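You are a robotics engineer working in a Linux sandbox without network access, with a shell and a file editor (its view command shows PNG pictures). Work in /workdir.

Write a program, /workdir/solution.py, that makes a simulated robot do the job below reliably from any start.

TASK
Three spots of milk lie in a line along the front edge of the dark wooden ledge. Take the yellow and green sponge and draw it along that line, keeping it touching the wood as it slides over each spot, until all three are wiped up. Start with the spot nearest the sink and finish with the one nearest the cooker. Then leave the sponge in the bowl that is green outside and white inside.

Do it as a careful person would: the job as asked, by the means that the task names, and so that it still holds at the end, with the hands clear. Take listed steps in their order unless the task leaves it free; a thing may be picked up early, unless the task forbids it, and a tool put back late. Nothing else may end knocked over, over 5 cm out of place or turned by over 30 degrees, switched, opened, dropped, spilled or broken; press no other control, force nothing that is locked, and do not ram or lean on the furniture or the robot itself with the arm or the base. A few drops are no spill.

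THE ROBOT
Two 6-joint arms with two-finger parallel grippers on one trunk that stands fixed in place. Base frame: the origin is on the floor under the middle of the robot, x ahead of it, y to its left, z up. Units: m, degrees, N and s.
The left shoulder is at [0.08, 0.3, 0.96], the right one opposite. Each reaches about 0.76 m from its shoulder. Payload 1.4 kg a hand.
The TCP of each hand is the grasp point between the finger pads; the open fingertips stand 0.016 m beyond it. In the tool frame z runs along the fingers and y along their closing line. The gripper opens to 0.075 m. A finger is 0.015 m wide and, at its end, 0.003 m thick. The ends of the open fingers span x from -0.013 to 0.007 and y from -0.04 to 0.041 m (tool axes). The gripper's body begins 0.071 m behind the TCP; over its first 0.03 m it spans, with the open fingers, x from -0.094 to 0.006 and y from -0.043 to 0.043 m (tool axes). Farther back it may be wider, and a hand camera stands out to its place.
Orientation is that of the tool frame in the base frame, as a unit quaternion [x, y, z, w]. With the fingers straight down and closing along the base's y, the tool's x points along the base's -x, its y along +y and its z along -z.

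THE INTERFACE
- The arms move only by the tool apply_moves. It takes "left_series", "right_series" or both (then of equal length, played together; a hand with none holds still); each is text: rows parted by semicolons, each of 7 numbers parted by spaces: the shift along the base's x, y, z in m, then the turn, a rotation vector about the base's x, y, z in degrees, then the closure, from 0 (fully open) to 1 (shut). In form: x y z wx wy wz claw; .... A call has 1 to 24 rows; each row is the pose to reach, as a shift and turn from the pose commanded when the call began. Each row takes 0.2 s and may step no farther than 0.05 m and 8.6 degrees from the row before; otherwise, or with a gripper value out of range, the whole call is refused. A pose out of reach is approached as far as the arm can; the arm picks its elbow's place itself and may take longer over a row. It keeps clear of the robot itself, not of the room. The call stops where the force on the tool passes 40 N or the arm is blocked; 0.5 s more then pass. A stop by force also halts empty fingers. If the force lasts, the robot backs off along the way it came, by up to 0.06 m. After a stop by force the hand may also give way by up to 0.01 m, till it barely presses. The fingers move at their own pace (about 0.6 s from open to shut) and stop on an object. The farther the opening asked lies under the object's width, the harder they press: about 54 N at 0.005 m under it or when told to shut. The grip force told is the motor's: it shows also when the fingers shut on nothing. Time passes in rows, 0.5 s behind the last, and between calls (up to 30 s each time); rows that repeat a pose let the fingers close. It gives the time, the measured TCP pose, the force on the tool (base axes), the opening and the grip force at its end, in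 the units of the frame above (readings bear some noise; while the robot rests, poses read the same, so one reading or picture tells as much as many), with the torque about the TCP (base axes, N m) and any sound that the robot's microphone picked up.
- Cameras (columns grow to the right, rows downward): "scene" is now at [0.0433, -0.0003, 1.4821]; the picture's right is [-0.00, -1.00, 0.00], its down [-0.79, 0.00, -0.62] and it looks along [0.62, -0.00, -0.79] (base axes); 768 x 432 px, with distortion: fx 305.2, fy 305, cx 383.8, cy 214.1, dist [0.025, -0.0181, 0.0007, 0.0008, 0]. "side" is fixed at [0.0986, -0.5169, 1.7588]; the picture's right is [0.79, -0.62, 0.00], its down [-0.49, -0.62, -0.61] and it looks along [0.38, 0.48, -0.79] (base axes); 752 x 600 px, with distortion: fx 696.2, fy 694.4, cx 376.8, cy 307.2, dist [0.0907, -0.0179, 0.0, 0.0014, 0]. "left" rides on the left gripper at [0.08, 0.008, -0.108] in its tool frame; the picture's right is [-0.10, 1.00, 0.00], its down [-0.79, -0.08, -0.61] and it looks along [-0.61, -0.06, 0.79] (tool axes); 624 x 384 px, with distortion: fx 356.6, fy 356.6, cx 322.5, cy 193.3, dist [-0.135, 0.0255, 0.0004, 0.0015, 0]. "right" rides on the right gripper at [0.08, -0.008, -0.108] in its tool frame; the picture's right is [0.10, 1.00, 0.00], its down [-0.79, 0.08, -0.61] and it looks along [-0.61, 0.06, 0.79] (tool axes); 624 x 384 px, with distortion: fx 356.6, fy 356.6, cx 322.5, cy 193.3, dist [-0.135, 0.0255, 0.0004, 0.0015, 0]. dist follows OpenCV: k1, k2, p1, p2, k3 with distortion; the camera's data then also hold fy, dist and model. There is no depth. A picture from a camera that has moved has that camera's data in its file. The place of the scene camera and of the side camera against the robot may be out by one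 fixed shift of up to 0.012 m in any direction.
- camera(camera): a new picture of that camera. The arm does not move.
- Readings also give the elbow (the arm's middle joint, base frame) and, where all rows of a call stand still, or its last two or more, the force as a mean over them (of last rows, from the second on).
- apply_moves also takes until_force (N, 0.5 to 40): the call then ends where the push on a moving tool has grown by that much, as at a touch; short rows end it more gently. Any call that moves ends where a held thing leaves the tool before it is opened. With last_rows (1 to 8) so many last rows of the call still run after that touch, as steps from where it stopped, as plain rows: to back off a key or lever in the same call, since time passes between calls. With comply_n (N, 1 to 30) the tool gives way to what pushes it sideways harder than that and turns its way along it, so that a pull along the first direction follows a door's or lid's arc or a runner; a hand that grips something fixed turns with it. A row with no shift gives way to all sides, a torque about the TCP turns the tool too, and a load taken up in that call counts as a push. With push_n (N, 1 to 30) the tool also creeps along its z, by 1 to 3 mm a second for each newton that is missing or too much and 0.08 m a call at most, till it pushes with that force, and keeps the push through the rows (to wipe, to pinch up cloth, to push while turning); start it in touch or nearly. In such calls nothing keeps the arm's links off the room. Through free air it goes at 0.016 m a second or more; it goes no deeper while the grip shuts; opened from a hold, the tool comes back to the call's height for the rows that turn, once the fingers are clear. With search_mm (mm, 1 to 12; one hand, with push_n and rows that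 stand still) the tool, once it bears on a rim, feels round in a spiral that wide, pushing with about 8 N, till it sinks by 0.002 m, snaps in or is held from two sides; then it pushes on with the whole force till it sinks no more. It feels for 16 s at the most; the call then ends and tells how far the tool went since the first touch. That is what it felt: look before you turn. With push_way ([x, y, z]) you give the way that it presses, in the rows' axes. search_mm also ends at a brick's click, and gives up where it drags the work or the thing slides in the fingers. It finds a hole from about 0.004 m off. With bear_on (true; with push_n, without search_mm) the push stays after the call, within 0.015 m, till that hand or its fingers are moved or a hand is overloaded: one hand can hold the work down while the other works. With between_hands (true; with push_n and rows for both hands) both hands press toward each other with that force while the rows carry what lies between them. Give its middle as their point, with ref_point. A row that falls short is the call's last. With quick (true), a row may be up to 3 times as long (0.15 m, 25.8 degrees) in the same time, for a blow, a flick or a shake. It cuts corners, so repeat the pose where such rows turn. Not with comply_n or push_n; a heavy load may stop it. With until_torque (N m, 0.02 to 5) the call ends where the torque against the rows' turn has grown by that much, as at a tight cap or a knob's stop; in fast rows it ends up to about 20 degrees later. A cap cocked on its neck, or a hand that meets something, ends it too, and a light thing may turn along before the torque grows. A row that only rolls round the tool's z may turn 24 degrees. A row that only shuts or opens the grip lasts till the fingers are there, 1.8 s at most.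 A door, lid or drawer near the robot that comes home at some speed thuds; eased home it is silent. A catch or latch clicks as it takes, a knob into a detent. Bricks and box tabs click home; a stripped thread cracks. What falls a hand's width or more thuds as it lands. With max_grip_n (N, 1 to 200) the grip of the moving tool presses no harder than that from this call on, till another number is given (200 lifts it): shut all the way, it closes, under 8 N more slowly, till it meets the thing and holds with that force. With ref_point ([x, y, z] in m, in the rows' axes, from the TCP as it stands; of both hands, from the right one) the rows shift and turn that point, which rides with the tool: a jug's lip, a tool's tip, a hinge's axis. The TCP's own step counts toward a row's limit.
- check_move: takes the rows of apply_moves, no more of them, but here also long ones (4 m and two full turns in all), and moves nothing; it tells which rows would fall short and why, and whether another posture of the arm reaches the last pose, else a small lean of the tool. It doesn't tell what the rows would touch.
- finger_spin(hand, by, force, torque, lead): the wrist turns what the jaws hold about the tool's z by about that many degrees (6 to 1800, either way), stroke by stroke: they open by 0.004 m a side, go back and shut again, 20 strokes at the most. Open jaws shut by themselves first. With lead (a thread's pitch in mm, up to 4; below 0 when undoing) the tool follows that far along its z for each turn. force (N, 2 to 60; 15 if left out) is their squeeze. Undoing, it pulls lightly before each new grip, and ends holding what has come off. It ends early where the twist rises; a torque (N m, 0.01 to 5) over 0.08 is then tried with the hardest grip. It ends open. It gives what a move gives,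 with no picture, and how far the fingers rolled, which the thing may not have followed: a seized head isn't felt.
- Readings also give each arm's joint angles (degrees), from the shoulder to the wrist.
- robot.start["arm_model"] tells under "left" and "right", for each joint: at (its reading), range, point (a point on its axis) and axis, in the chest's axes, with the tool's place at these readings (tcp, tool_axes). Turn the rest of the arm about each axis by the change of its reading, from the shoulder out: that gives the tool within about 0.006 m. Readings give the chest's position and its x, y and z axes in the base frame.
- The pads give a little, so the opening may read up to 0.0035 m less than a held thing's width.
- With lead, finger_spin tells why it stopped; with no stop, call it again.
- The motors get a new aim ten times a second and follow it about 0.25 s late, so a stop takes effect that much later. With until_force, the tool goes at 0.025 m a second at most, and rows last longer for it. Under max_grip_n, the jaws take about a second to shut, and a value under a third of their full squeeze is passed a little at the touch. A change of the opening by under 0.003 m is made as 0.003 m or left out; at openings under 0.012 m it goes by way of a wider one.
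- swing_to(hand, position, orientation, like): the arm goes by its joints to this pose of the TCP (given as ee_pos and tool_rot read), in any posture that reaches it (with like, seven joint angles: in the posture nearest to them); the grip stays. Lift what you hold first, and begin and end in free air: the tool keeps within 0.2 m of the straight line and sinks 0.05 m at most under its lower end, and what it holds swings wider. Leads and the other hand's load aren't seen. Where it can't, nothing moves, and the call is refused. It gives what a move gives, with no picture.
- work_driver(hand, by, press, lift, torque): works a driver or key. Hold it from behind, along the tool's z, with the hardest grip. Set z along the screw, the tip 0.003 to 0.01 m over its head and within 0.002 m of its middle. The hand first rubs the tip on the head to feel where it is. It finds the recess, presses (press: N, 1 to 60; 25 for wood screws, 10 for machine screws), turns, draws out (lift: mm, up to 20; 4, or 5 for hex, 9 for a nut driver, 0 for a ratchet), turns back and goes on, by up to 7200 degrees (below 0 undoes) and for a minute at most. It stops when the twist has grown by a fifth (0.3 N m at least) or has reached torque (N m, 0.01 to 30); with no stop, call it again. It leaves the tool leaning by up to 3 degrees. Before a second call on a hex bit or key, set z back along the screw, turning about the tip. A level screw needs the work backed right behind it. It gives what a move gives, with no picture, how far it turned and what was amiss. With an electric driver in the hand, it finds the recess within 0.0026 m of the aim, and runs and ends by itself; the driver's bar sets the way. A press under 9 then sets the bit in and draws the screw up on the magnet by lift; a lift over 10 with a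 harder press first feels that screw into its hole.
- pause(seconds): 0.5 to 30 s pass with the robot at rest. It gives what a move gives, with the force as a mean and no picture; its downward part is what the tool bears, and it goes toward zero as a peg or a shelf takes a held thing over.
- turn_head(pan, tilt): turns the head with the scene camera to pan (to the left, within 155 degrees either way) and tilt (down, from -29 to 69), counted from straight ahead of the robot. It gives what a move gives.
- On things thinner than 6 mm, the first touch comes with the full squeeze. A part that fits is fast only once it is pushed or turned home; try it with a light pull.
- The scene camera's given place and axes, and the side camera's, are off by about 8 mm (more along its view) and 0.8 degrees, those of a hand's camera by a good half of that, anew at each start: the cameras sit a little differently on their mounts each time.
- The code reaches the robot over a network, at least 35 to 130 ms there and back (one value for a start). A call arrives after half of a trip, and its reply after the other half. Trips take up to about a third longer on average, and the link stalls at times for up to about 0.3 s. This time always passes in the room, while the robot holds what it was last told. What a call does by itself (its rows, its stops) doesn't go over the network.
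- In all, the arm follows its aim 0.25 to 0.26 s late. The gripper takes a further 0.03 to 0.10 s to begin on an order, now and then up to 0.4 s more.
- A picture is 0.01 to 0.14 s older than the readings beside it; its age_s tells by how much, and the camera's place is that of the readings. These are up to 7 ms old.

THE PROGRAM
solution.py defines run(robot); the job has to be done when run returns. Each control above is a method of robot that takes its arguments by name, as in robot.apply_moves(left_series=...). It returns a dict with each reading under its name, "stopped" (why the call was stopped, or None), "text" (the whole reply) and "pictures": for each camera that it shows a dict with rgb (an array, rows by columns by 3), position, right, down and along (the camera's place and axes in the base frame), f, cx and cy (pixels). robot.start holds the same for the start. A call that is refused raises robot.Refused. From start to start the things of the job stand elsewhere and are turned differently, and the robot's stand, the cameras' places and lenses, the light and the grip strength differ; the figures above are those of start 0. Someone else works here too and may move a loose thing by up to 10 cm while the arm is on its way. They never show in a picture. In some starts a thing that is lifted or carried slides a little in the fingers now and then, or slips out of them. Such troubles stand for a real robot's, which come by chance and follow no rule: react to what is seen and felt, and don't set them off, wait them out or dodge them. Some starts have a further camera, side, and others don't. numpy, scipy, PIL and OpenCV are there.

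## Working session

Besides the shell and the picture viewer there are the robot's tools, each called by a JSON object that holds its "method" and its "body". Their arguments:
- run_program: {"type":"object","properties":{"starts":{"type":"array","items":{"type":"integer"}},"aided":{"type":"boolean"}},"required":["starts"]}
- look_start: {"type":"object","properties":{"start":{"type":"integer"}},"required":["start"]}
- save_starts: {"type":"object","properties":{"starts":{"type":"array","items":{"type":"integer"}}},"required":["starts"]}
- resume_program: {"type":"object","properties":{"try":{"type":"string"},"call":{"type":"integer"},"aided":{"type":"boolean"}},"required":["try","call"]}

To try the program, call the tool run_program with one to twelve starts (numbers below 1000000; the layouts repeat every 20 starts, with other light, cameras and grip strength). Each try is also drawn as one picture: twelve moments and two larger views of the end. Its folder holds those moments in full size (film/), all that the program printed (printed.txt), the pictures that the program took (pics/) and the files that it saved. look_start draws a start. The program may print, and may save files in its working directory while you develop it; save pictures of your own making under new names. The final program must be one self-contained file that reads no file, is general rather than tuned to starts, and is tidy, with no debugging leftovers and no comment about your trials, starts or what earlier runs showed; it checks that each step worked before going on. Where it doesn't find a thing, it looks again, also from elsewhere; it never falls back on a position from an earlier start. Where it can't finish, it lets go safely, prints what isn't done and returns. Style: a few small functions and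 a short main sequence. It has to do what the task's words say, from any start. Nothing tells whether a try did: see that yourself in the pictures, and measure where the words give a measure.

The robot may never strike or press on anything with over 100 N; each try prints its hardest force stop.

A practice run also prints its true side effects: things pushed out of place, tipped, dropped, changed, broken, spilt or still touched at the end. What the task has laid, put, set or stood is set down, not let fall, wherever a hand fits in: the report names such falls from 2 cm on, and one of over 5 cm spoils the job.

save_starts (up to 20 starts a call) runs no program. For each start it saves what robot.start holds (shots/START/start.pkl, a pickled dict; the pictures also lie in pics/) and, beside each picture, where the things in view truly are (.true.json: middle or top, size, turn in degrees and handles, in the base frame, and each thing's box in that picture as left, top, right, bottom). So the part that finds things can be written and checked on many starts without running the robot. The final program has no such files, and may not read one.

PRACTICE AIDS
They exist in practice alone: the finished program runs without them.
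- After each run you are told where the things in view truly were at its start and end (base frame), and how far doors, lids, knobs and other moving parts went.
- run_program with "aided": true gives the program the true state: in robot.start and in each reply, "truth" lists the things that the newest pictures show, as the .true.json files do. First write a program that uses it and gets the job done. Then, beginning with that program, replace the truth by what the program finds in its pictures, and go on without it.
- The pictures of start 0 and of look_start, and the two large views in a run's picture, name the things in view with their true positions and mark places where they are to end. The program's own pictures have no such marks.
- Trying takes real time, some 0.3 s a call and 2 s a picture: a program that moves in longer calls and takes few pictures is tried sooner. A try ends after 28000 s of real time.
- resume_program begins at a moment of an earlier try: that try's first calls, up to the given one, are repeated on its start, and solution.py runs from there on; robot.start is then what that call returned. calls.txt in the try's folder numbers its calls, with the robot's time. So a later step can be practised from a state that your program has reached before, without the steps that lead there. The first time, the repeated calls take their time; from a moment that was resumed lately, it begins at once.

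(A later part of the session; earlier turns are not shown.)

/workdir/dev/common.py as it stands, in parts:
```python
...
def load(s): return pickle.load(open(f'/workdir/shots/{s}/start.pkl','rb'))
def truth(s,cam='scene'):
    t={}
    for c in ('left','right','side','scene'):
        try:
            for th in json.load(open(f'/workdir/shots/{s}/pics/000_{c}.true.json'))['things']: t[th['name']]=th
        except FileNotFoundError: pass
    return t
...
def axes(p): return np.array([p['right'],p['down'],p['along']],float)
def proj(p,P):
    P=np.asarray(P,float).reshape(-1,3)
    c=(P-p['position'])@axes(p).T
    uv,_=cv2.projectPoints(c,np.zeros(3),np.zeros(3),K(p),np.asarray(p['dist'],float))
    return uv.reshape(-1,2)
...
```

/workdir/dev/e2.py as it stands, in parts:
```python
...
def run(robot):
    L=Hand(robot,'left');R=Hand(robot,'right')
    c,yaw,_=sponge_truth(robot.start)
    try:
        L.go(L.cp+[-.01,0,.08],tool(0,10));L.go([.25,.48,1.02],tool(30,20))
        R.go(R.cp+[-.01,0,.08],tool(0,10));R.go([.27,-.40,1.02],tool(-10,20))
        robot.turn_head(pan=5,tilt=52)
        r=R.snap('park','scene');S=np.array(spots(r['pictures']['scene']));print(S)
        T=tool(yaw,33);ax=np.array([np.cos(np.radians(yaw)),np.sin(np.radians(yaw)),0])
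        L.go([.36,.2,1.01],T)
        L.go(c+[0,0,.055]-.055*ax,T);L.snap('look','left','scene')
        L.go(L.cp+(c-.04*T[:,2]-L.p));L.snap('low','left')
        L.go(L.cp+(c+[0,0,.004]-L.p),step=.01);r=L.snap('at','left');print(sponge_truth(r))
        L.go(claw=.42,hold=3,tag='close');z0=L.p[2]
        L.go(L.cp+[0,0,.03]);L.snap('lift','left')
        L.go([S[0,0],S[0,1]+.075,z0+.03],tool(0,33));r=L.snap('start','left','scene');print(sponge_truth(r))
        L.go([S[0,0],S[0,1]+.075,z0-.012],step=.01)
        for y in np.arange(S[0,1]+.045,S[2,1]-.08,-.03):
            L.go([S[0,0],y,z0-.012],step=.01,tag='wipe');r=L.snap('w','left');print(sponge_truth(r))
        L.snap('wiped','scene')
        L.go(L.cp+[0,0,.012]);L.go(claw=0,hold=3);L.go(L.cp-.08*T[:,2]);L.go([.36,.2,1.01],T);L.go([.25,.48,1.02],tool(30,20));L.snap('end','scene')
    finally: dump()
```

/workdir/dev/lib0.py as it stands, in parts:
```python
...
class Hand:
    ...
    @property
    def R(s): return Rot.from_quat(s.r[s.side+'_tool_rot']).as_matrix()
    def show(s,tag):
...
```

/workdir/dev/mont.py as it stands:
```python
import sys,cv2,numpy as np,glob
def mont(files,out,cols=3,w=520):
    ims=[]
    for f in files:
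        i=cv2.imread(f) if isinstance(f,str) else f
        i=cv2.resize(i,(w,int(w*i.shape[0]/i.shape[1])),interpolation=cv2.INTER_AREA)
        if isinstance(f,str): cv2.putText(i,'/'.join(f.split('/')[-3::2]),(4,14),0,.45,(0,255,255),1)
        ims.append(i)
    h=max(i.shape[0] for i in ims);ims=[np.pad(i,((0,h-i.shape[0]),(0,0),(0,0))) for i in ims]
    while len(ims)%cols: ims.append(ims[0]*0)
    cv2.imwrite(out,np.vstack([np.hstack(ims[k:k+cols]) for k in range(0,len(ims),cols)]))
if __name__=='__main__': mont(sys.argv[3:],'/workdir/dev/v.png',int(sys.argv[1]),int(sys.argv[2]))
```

View /workdir/dev/v.png

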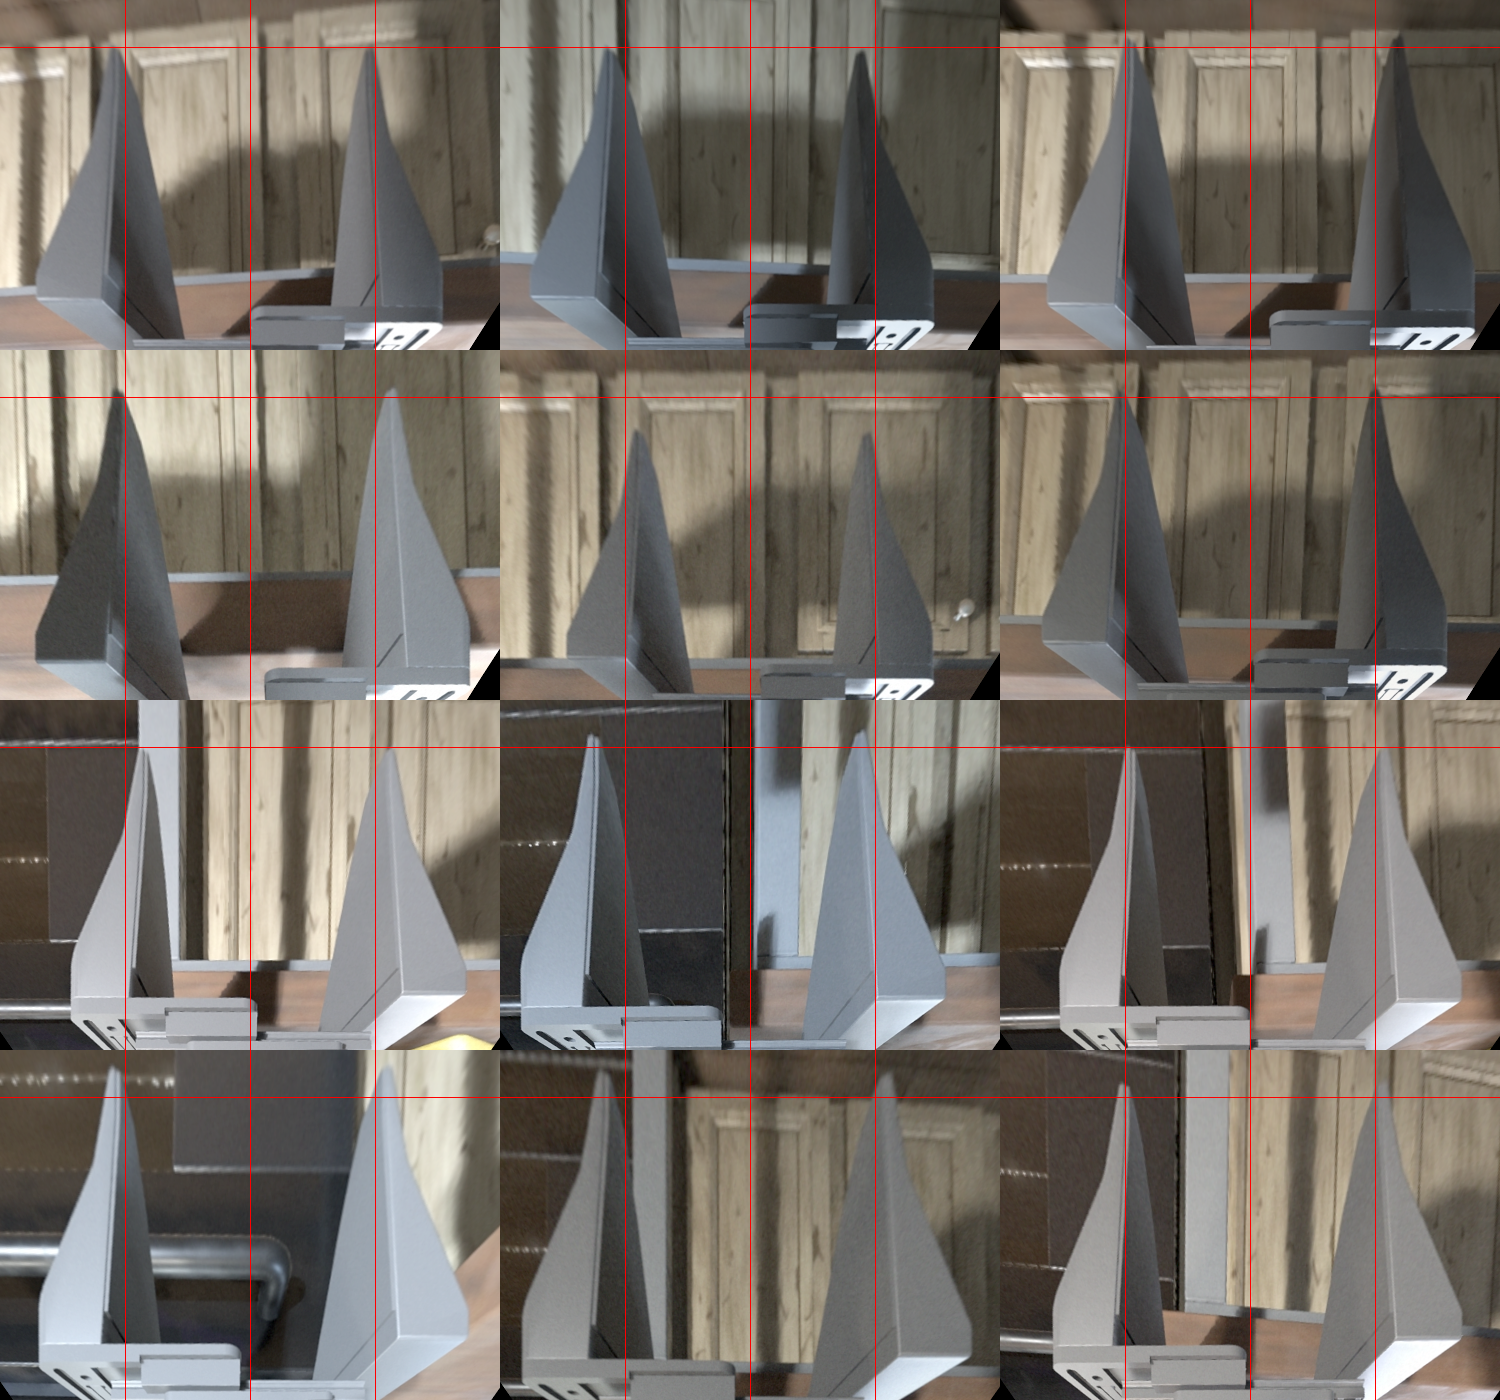

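```bash
cd /workdir/dev; cat > fing.py <<'E'
from common import *
from scipy.ndimage import map_coordinates
from scipy.optimize import minimize
ZO=np.array([.014,.004,-.004,-.012,-.03,-.049,-.057]);ZB=np.array([.013,0,-.015,-.03,-.045])
par=np.r_[[.003,.005,.007,.0095,.016,.0235,.0235],[-.008,-.016,-.028,-.042,-.058],-.059,.006,0]
def edges(par,h):
    a=par[:7];b=par[7:12];zb=par[12];xf=par[13];yi=par[14]
    lines=[np.c_[np.full(7,xf),h+a,ZO],np.c_[b,np.full(5,h),ZB],np.array([[xf,h+yi,.005],[xf,h+yi,-.05]]),np.array([[xf,h+.003,zb],[xf,h+.021,zb]]),np.array([[.006,h,.016],[.006,h+.003,.016]])]
    P=[];D=[]
    for l,n in zip(lines,(5,7,12,10,4)):
        for p,q in zip(l[:-1],l[1:]):
            for t in (np.arange(n)+.5)/n: P.append(p+(q-p)*t);D.append((q-p)/np.linalg.norm(q-p))
    P=np.array(P);D=np.array(D);m=np.array([1,-1,1])
    return np.r_[P,P*m],np.r_[D,D*m]
def prj(c,P):
    q=(P-c['position'])@axes(c).T;x=q[...,0]/q[...,2];y=q[...,1]/q[...,2];k1,k2,p1,p2,k3=c['dist'];r=x*x+y*y;f=1+r*(k1+r*(k2+r*k3))
    return np.stack([c['cx']+c['f']*(x*f+2*p1*x*y+p2*(r+2*x*x)),c['cy']+c['fy']*(y*f+p1*(r+2*y*y)+2*p2*x*y)],-1)
def intool(r,side):
    p=dict(r['pictures'][side]);R=Rot.from_quat(r[side+'_tool_rot']).as_matrix()
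    p['position']=R.T@(p['position']-r[side+'_ee_pos'])
    for k in ('right','down','along'): p[k]=R.T@p[k]
    return p
def grads(c,s):
    L=cv2.GaussianBlur(np.log(c['rgb'].astype(np.float32)+12),(0,0),s)
    L=np.dstack([L.mean(2),2*(L[...,0]-L[...,2]),2*(L[...,0]-L[...,1])])
    return cv2.Sobel(L,-1,1,0)*s/8,cv2.Sobel(L,-1,0,1)*s/8
def score(c,G,P,D,sh):
    uv=prj(c,P);t=prj(c,P+.001*D)-uv;t/=np.linalg.norm(t,axis=1)[:,None]
    uv=prj(c,P[None]-np.reshape(sh,(-1,1,3))).astype(np.float32)
    gx,gy=(cv2.remap(g,uv[...,0],uv[...,1],cv2.INTER_LINEAR) for g in G)
    n=np.linalg.norm(gx*t[:,1,None]-gy*t[:,0,None],axis=2);a=np.linalg.norm(gx*t[:,0,None]+gy*t[:,1,None],axis=2)
    v=np.maximum(n-a,0)
    return (v/(v+.05)).mean(1)
def grid(r,n): return np.stack(np.meshgrid(*[np.linspace(-r,r,n)]*3),-1).reshape(-1,3)
def fit(c,par,sh=None):
    P,D=edges(par,.0375)
    for s,r,n in ((2.,.015,21),(1.2,.0018,7),(1.2,.0006,7))[(sh is not None):]:
        g=grid(r,n)+(0 if sh is None else sh);sc=score(c,grads(c,s),P,D,g);sh=g[sc.argmax()]
    return sh,sc.max()
if __name__=='__main__':
    C=[intool(load(s),side) for side in ('left','right') for s in range(20)]
    S=[None]*40
    for it in range(4):
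        F=[fit(c,par,None if it in(0,3) else s) for c,s in zip(C,S)];S=[f[0] for f in F]
        print(it,np.mean([f[1] for f in F]),np.round(np.mean(S,0)*1e3,1),np.round(np.std(S,0)*1e3,1),flush=True)
        G=[grads(c,1.5) for c in C]
        for i in list(range(15)):
            ds=np.linspace(-1,1,9)*(.004 if 7<=i<12 else .0012)/(1+it*.5)
            if i==13: continue
            v=[]
            for d in ds:
                p=par.copy();p[i]+=d;P,D=edges(p,.0375);v.append(sum(score(c,g,P,D,s)[0] for c,g,s in zip(C,G,S)))
            par[i]+=ds[np.argmax(v)]
        print(np.round(par,4).tolist())
    print(np.round([f[1] for f in F],2))
    P,D=edges(par,.0375);ims=[]
    for c,s in zip(C,S):
        im=(255*(c['rgb'][...,::-1]/255.)**.7).astype(np.uint8).copy()
        for u in prj(c,P-s): cv2.circle(im,(int(round(u[0])),int(round(u[1]))),1,(0,0,255),-1)
        ims.append(im[110:,60:590])
    from mont import mont
    o=np.argsort([f[1] for f in F])
    mont([ims[i] for i in o[:12]],'v.png',3,500)
E
time python fing.py
```

```text
0 0.5337492207867379 [-1.   0.9  0.5] [4.4 2.9 4.3]
[0.0033, 0.005, 0.0064, 0.0083, 0.016, 0.0238, 0.0241, -0.011, -0.02, -0.028, -0.038, -0.054, -0.059, 0.006, 0.0012]
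1 0.5968080787420156 [-1.   0.8  0.5] [4.4 2.8 4.3]
[0.0031, 0.005, 0.0064, 0.0081, 0.0158, 0.0236, 0.0241, -0.0097, -0.0207, -0.0293, -0.0373, -0.0513, -0.0592, 0.006, 0.002]
2 0.6098961595158204 [-1.1  0.8  0.4] [4.4 2.9 4.2]
[0.0031, 0.0048, 0.0062, 0.0081, 0.0158, 0.0235, 0.0241, -0.0092, -0.0207, -0.0293, -0.0373, -0.0498, -0.0593, 0.006, 0.002]
3 0.612185015235595 [-1.2  0.8  0.4] [4.4 2.9 4.2]
[0.0031, 0.0048, 0.0062, 0.008, 0.0158, 0.0233, 0.0241, -0.0092, -0.0211, -0.0293, -0.0373, -0.0494, -0.0595, 0.006, 0.002]
[0.62 0.62 0.62 0.61 0.59 0.59 0.61 0.63 0.6  0.64 0.65 0.61 0.59 0.61
 0.6  0.63 0.6  0.61 0.62 0.61 0.64 0.61 0.63 0.63 0.62 0.61 0.56 0.6
 0.6  0.61 0.61 0.63 0.61 0.61 0.61 0.61 0.61 0.58 0.62 0.61]
real	0m25.240s
user	0m24.336s
sys	0m1.997s
```

View /workdir/dev/v.png

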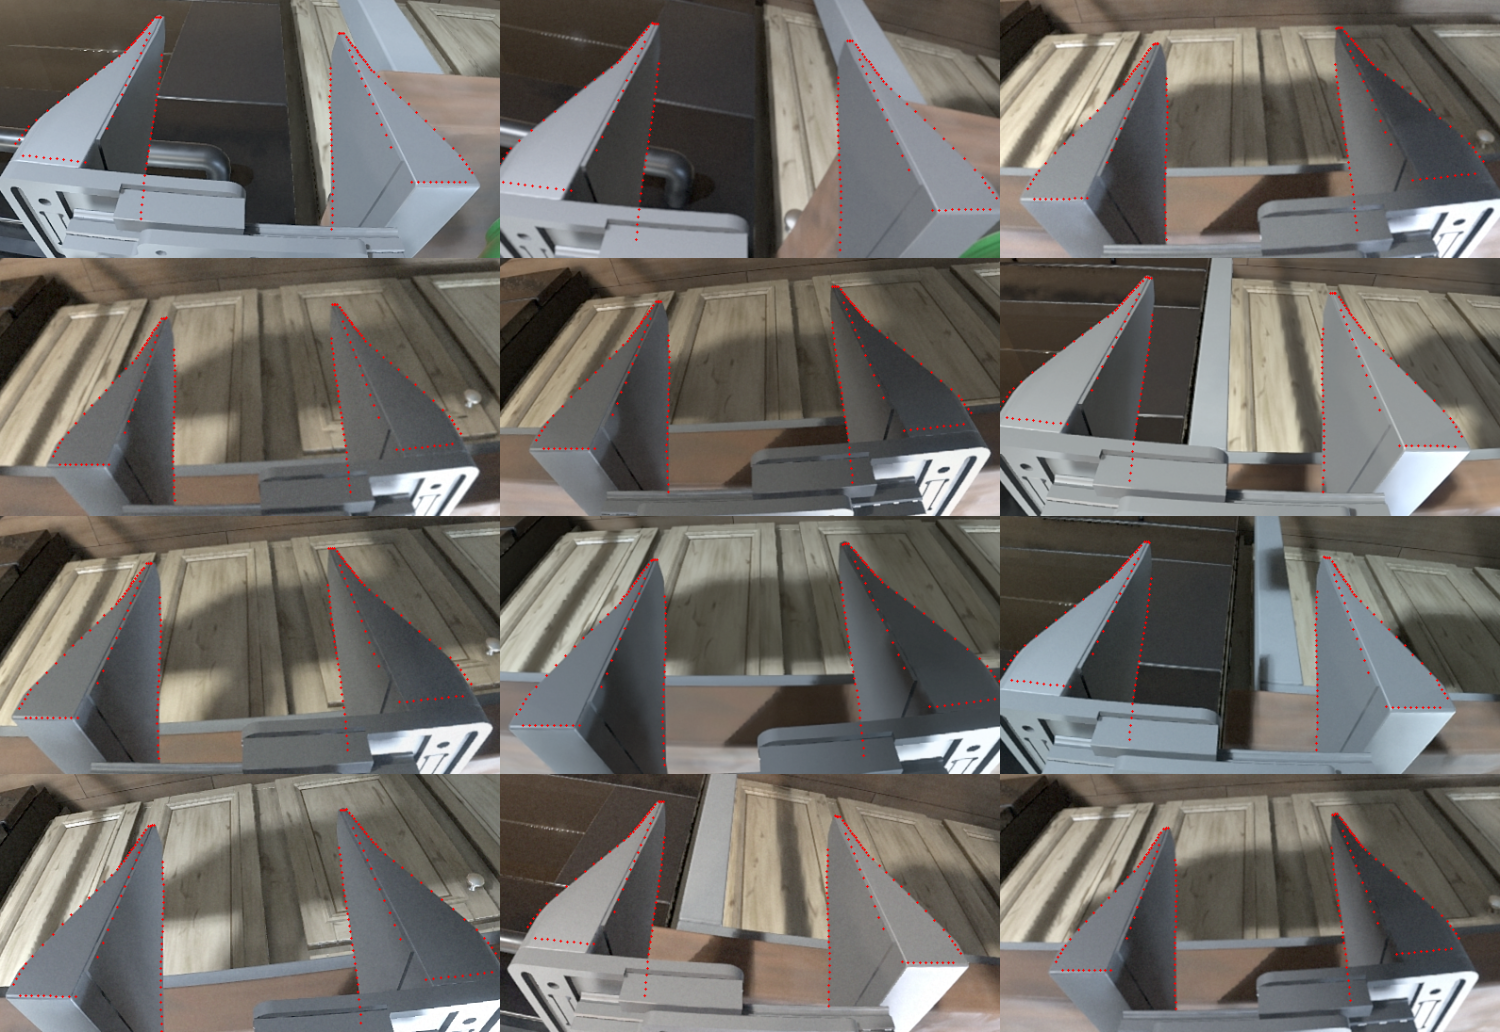

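```bash
cd /workdir/dev; python -c "
from common import *
from fing import intool
for s in range(20):
    d=load(s);t=truth(s);row=''
    for cam in ('scene',):
        p=d['pictures'][cam];I=p['rgb'].astype(np.float32);L=np.log(cv2.GaussianBlur(I,(0,0),.8)+8);a=L[...,1]-L[...,0];b=L[...,1]-L[...,2]
        def st(m): return '%5.2f %5.2f %3d|'%(np.median(a[m]),np.median(b[m]),np.median(I[...,1][m]))
        def box(n):
            l,tp,r,bt=t[n]['box'];m=np.zeros(a.shape,bool);m[tp:bt,l:r]=1;return m
        sp=box('sponge');bw=box('cereal bowl')
        br=(I.max(2)<240)&(I.mean(2)>110)
        row+='white '+st(br)+' top '+st(sp&(a>.25))+' yel '+st(sp&(b>.6)&(a<.15))+' wood '+st(sp&(a<0)&(b<.45))+' bowl '+st(bw&(a>.4))+' in '+st(bw&(I.min(2)>80))
        row+=' noise %.1f'%np.median(np.abs(I-cv2.GaussianBlur(I,(0,0),1))[sp])
    print('%2d'%s,row)
for s in range(0,20,2):
  d=load(s);row=''
  for cam in ('left','right'):
    I=d['pictures'][cam]['rgb'].astype(np.float32)[280:300,440:480] if cam=='right' else d['pictures'][cam]['rgb'].astype(np.float32)[280:300,140:170]
    m=np.median(I.reshape(-1,3),0)+8;row+=' %5.2f %5.2f %3d'%(np.log(m[1]/m[0]),np.log(m[1]/m[2]),m[1])
  print(s,row)
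for tag,c,r in pickle.load(open('../runs/003_start2/log.pkl','rb'))[::4]:
    if c=='left':
        p=intool(r,c);print(tag,np.round(p['position'],4),np.round(p['along'],3))
"
```

```text
 0 white  0.00 -0.01 161| top  0.43  0.29  93| yel -0.12  0.60 174| wood -0.18  0.14  56| bowl  0.62  0.62  91| in -0.03  0.04 167| noise 1.7
numpy/_core/fromnumeric.py:3860: RuntimeWarning: Mean of empty slice.
  return _methods._mean(a, axis=axis, dtype=dtype,
numpy/_core/_methods.py:144: RuntimeWarning: invalid value encountered in divide
  ret = ret.dtype.type(ret / rcount)
Traceback (most recent call last):
  File "<string>", line 13, in <module>
    row+='white '+st(br)+' top '+st(sp&(a>.25))+' yel '+st(sp&(b>.6)&(a<.15))+' wood '+st(sp&(a<0)&(b<.45))+' bowl '+st(bw&(a>.4))+' in '+st(bw&(I.min(2)>80))
                                                        ~~^^^^^^^^^^^^^^^^^^^
  File "<string>", line 8, in st
    def st(m): return '%5.2f %5.2f %3d|'%(np.median(a[m]),np.median(b[m]),np.median(I[...,1][m]))
                      ~~~~~~~~~~~~~~~~~~^~~~~~~~~~~~~~~~~~~~~~~~~~~~~~~~~~~~~~~~~~~~~~~~~~~~~~~~~
ValueError: cannot convert float NaN to integer
```

```bash
cd /workdir/dev; python -W ignore -c "
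from common import *
from fing import intool
from mont import mont
ims=[]
for s in range(20):
    d=load(s);t=truth(s);row=''
    for cam in ('scene',):
        p=d['pictures'][cam];I=p['rgb'].astype(np.float32);L=np.log(cv2.GaussianBlur(I,(0,0),.8)+8);a=L[...,1]-L[...,0];b=L[...,1]-L[...,2]
        def st(m): return '%5.2f %5.2f %3.0f|'%(np.median(a[m]),np.median(b[m]),np.median(I[...,1][m]))
        def box(n):
            l,tp,r,bt=t[n]['box'];m=np.zeros(a.shape,bool);m[tp:bt,l:r]=1;return m
        sp=box('sponge');bw=box('cereal bowl')
        br=(I.max(2)<240)&(I.mean(2)>110)
        row+='white '+st(br)+' top '+st(sp&(a>.25))+' yel '+st(sp&(b-a>.45)&(b>.35))+' wood '+st(sp&(a<0)&(b<.3))+' bowl '+st(bw&(a>.4))+' in '+st(bw&(I.min(2)>80))
        row+=' n %.1f'%np.median(np.abs(I-cv2.GaussianBlur(I,(0,0),1))[sp])
        l,tp,r,bt=t['sponge']['box'];cx,cy=(l+r)//2,(tp+bt)//2
        ims.append(cv2.resize(p['rgb'][cy-65:cy+40,cx-40:cx+150,::-1],None,fx=2,fy=2))
    print('%2d'%s,row)
mont(ims,'v.png',4,380)
for s in range(0,20,2):
  d=load(s);row=''
  for cam in ('left','right'):
    I=d['pictures'][cam]['rgb'].astype(np.float32)[280:300,440:480] if cam=='right' else d['pictures'][cam]['rgb'].astype(np.float32)[280:300,140:170]
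    m=np.median(I.reshape(-1,3),0)+8;row+=' %5.2f %5.2f %3d'%(np.log(m[1]/m[0]),np.log(m[1]/m[2]),m[1])
  print(s,row)
for tag,c,r in pickle.load(open('../runs/003_start2/log.pkl','rb'))[::4]:
    if c=='left':
        p=intool(r,c);print(tag,np.round(p['position'],4),np.round(p['along'],3))
"
```

```text
 0 white  0.00 -0.01 161| top  0.43  0.29  93| yel -0.12  0.49 151| wood -0.19  0.13  56| bowl  0.62  0.62  91| in -0.03  0.04 167| n 1.7
 1 white  0.08 -0.06 170| top  0.47  0.23  95| yel -0.03  0.50 140| wood -0.09  0.12  52| bowl  0.63  0.57  38| in  0.05  0.01 177| n 1.7
 2 white  0.06 -0.06 148| top  0.52  0.23  71| yel -0.12  0.54  62| wood -0.11  0.12  48| bowl  0.66  0.57  70| in  0.04 -0.00 153| n 1.7
 3 white  0.05  0.00 182| top  0.48  0.27 111| yel -0.05  0.51 192| wood -0.10  0.16  60| bowl  0.52  0.56  54| in  0.05  0.04 210| n 2.7
 4 white  0.03  0.00 150| top  0.42  0.21  77| yel -0.08  0.52  63| wood -0.11  0.18  34| bowl  0.61  0.62  77| in  0.01  0.04 173| n 2.3
 5 white  0.04 -0.00 150| top  0.49  0.26  78| yel -0.10  0.56  70| wood -0.12  0.11  48| bowl  0.61  0.63  49| in  0.03  0.04 158| n 1.7
 6 white  0.08 -0.07 162| top  0.51  0.21  93| yel -0.07  0.50  57| wood -0.09  0.07  60| bowl  0.62  0.50  87| in  0.07 -0.01 199| n 2.1
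 7 white  0.01 -0.01 169| top  0.40  0.27  82| yel -0.10  0.49  67| wood -0.17  0.14  47| bowl  0.60  0.63  78| in -0.02  0.04 159| n 2.5
 8 white  0.06  0.00 164| top  0.49  0.25  92| yel -0.09  0.52 139| wood -0.14  0.16  56| bowl  0.64  0.60  96| in  0.05  0.02 185| n 2.2
 9 white  0.05  0.00 178| top  0.53  0.25  92| yel -0.07  0.55  69| wood -0.10  0.12  59| bowl  0.66  0.63 113| in  0.06  0.03 190| n 1.7
10 white  0.06 -0.05 160| top  0.48  0.25  86| yel -0.09  0.54  57| wood -0.08  0.20  53| bowl  0.64  0.59  76| in  0.06  0.00 155| n 1.7
11 white  0.07 -0.02 152| top  0.49  0.26  73| yel -0.08  0.53  80| wood -0.10  0.13  43| bowl  0.67  0.60  72| in  0.05  0.03 144| n 2.0
12 white  0.07 -0.04 159| top  0.46  0.21  83| yel -0.06  0.54 153| wood -0.07  0.07  42| bowl  0.68  0.59 101| in  0.06  0.01 164| n 1.8
13 white  0.01 -0.05 156| top  0.45  0.23  84| yel -0.11  0.49 131| wood -0.14  0.10  47| bowl  0.64  0.57  93| in  0.02  0.00 161| n 1.4
14 white  0.08 -0.07 161| top  0.51  0.23  95| yel -0.06  0.50  56| wood -0.08  0.09  58| bowl  0.61  0.53  54| in  0.07 -0.00 178| n 1.3
15 white  0.08  0.02 164| top  0.54  0.23  69| yel -0.08  0.58  52| wood -0.10  0.11  56| bowl  0.61  0.64  50| in  0.07  0.03 152| n 1.5
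16 white  0.08 -0.06 155| top  0.51  0.24  83| yel -0.06  0.48 114| wood -0.11  0.09  53| bowl  0.70  0.57  81| in  0.07 -0.01 171| n 1.7
17 white  0.08 -0.06 153| top  0.52  0.24  74| yel -0.08  0.52  63| wood -0.08  0.12  50| bowl  0.57  0.48  87| in  0.06 -0.00 165| n 1.8
18 white  0.07 -0.05 165| top  0.47  0.25  79| yel -0.09  0.50  84| wood -0.13  0.14  54| bowl  0.69  0.58  91| in  0.05 -0.00 170| n 1.9
19 white  0.10 -0.05 156| top  0.53  0.22  86| yel -0.06  0.52 116| wood -0.09  0.10  51| bowl  0.65  0.54  50| in  0.07  0.01 171| n 1.7
0   0.02 -0.04 110  0.01 -0.04 134
2   0.02 -0.03 105 -0.02  0.01 112
4   0.01 -0.01  83  0.00  0.02  83
6   0.09 -0.10  90  0.09 -0.09 117
8   0.05 -0.01  89  0.03  0.01 123
10   0.06 -0.06  53  0.02 -0.04 126
12   0.04 -0.03 126  0.05  0.00 130
14   0.10 -0.09  95  0.06 -0.03 113
16   0.08 -0.08  95  0.04 -0.05 114
18   0.05 -0.08  87  0.11 -0.08 116Traceback (most recent call last):
  File "<string>", line 29, in <module>
    p=intool(r,c);print(tag,np.round(p['position'],4),np.round(p['along'],3))
  File "/workdir/dev/fing.py", line 19, in intool
    p=dict(r['pictures'][side]);R=Rot.from_quat(r[side+'_tool_rot']).as_matrix()
                                                ~^^^^^^^^^^^^^^^^^^
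KeyError: 'left_tool_rot'
```

View /workdir/dev/v.png

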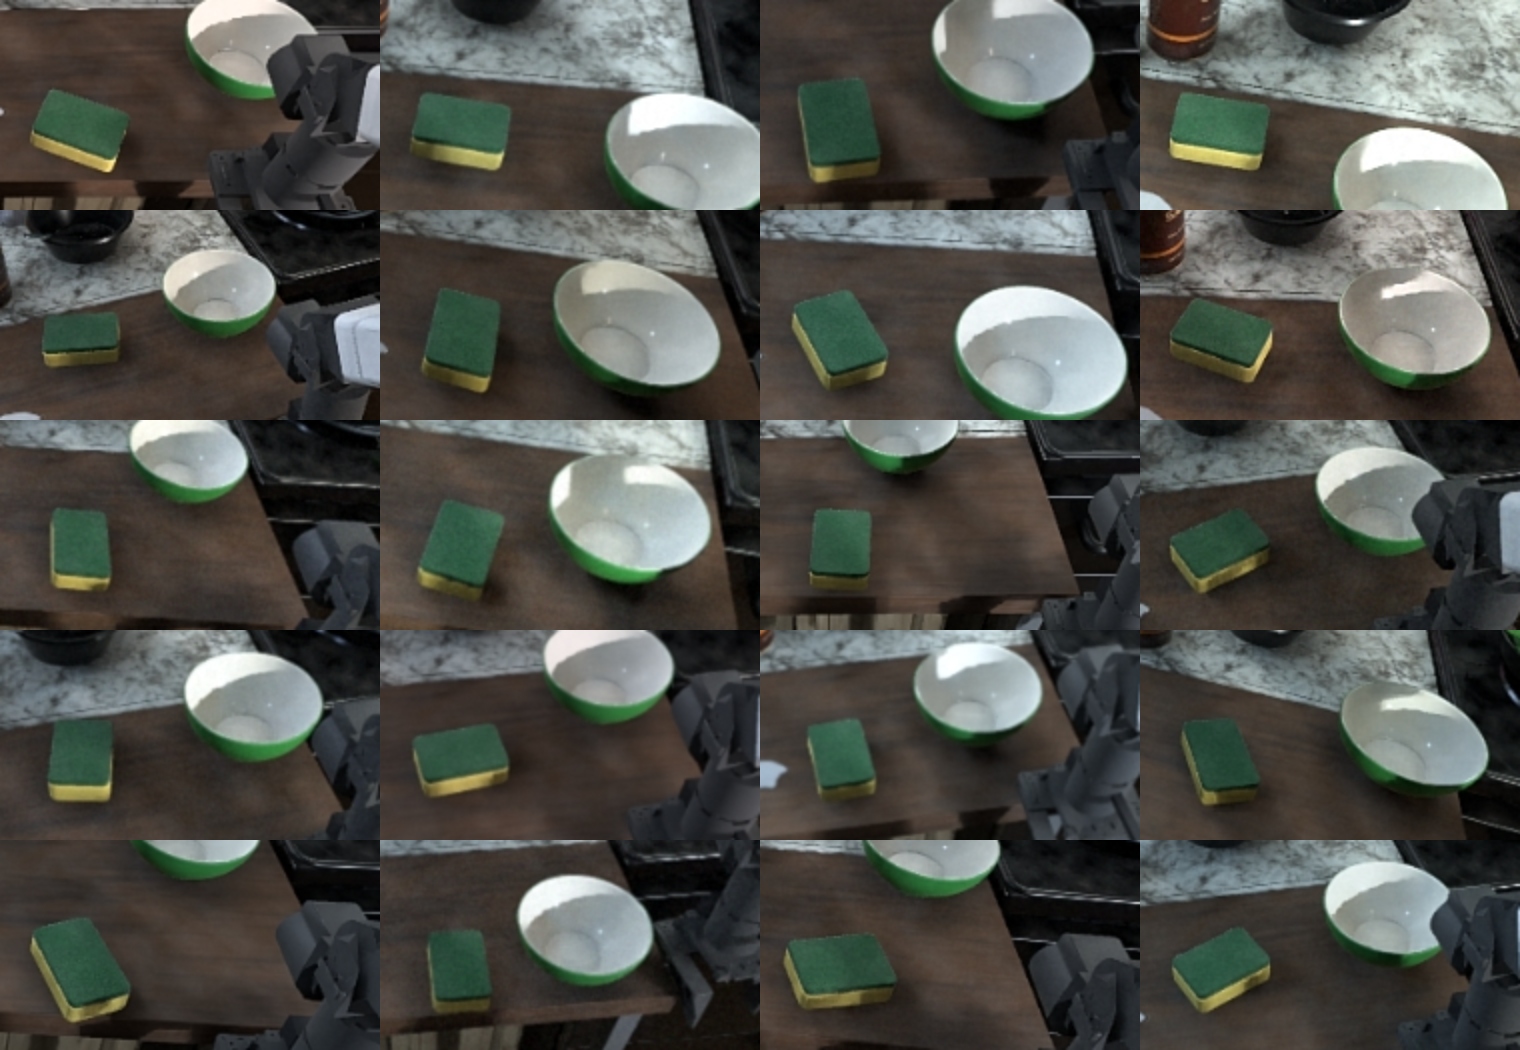

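```bash
cd /workdir/dev; python -W ignore -c "
from common import *
d=load(3);p=d['pictures']['scene'];print(p['rgb'][120:166:2,425].tolist());print(p['rgb'][200:216,520].tolist())
for run in ('002_start2','003_start2'):
  for tag,c,r in pickle.load(open('../runs/%s/log.pkl'%run,'rb')):
    if tag in('mid','look') and c in('left','right'):
        print(r.keys(),r['text']);I=r['pictures'][c]['rgb'];print(I[50:230:8,340 if c=='right' else 300].tolist());print(I[150:300:20,30].tolist())
"; cat ../runs/003_start2/pics/011_left.json
```

```text
[[72, 75, 72], [62, 58, 50], [61, 58, 46], [86, 118, 95], [68, 114, 86], [68, 113, 85], [62, 109, 79], [65, 114, 83], [63, 110, 81], [68, 115, 83], [68, 116, 87], [63, 112, 81], [69, 118, 87], [68, 118, 86], [76, 126, 97], [60, 94, 57], [241, 243, 162], [216, 204, 111], [209, 196, 106], [200, 191, 119], [62, 54, 32], [66, 59, 52], [73, 65, 57]]
[[209, 218, 206], [209, 217, 206], [208, 216, 205], [211, 222, 209], [216, 234, 218], [176, 200, 178], [60, 87, 61], [15, 42, 16], [19, 42, 16], [23, 43, 19], [27, 42, 18], [31, 42, 20], [42, 47, 30], [58, 55, 41], [59, 51, 43], [63, 54, 45]]
dict_keys(['stopped', 'text', 'taken', 'truth', 'pictures']) taken
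[[40, 34, 27], [77, 62, 29], [90, 74, 33], [94, 79, 37], [96, 82, 37], [20, 31, 18], [23, 41, 25], [40, 61, 45], [40, 69, 46], [50, 75, 56], [48, 79, 57], [50, 80, 57], [54, 85, 64], [64, 91, 72], [71, 104, 85], [74, 116, 92], [82, 125, 102], [89, 135, 108], [92, 135, 110], [87, 129, 106], [95, 133, 111], [88, 96, 89], [93, 82, 75]]
[[60, 139, 65], [95, 163, 101], [195, 201, 201], [192, 200, 196], [190, 195, 191], [255, 255, 255], [255, 255, 255], [21, 23, 23]]
dict_keys(['stopped', 'text', 'taken', 'truth', 'pictures']) taken
[[40, 29, 22], [33, 24, 19], [95, 82, 38], [109, 94, 44], [112, 96, 47], [109, 94, 44], [110, 95, 46], [27, 38, 22], [20, 41, 24], [63, 89, 73], [71, 101, 86], [74, 105, 90], [84, 125, 111], [95, 140, 124], [104, 150, 135], [103, 145, 132], [120, 166, 149], [132, 177, 161], [135, 177, 162], [146, 163, 152], [130, 113, 103], [117, 101, 93], [97, 85, 78]]
[[82, 73, 64], [83, 116, 77], [47, 111, 53], [58, 144, 69], [65, 157, 77], [108, 196, 124], [226, 241, 247], [230, 244, 248]]
{"position": [0.2593, -0.0486, 1.0296], "right": [-0.0233, 0.999, 0.0394], "down": [0.3313, -0.0295, 0.943], "along": [0.9432, 0.035, -0.3303], "f": 356.6, "cx": 322.5, "cy": 193.3, "fy": 356.6, "dist": [-0.135, 0.0255, 0.0004, 0.0015, 0], "model": "radial", "age_s": 0.027}
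```

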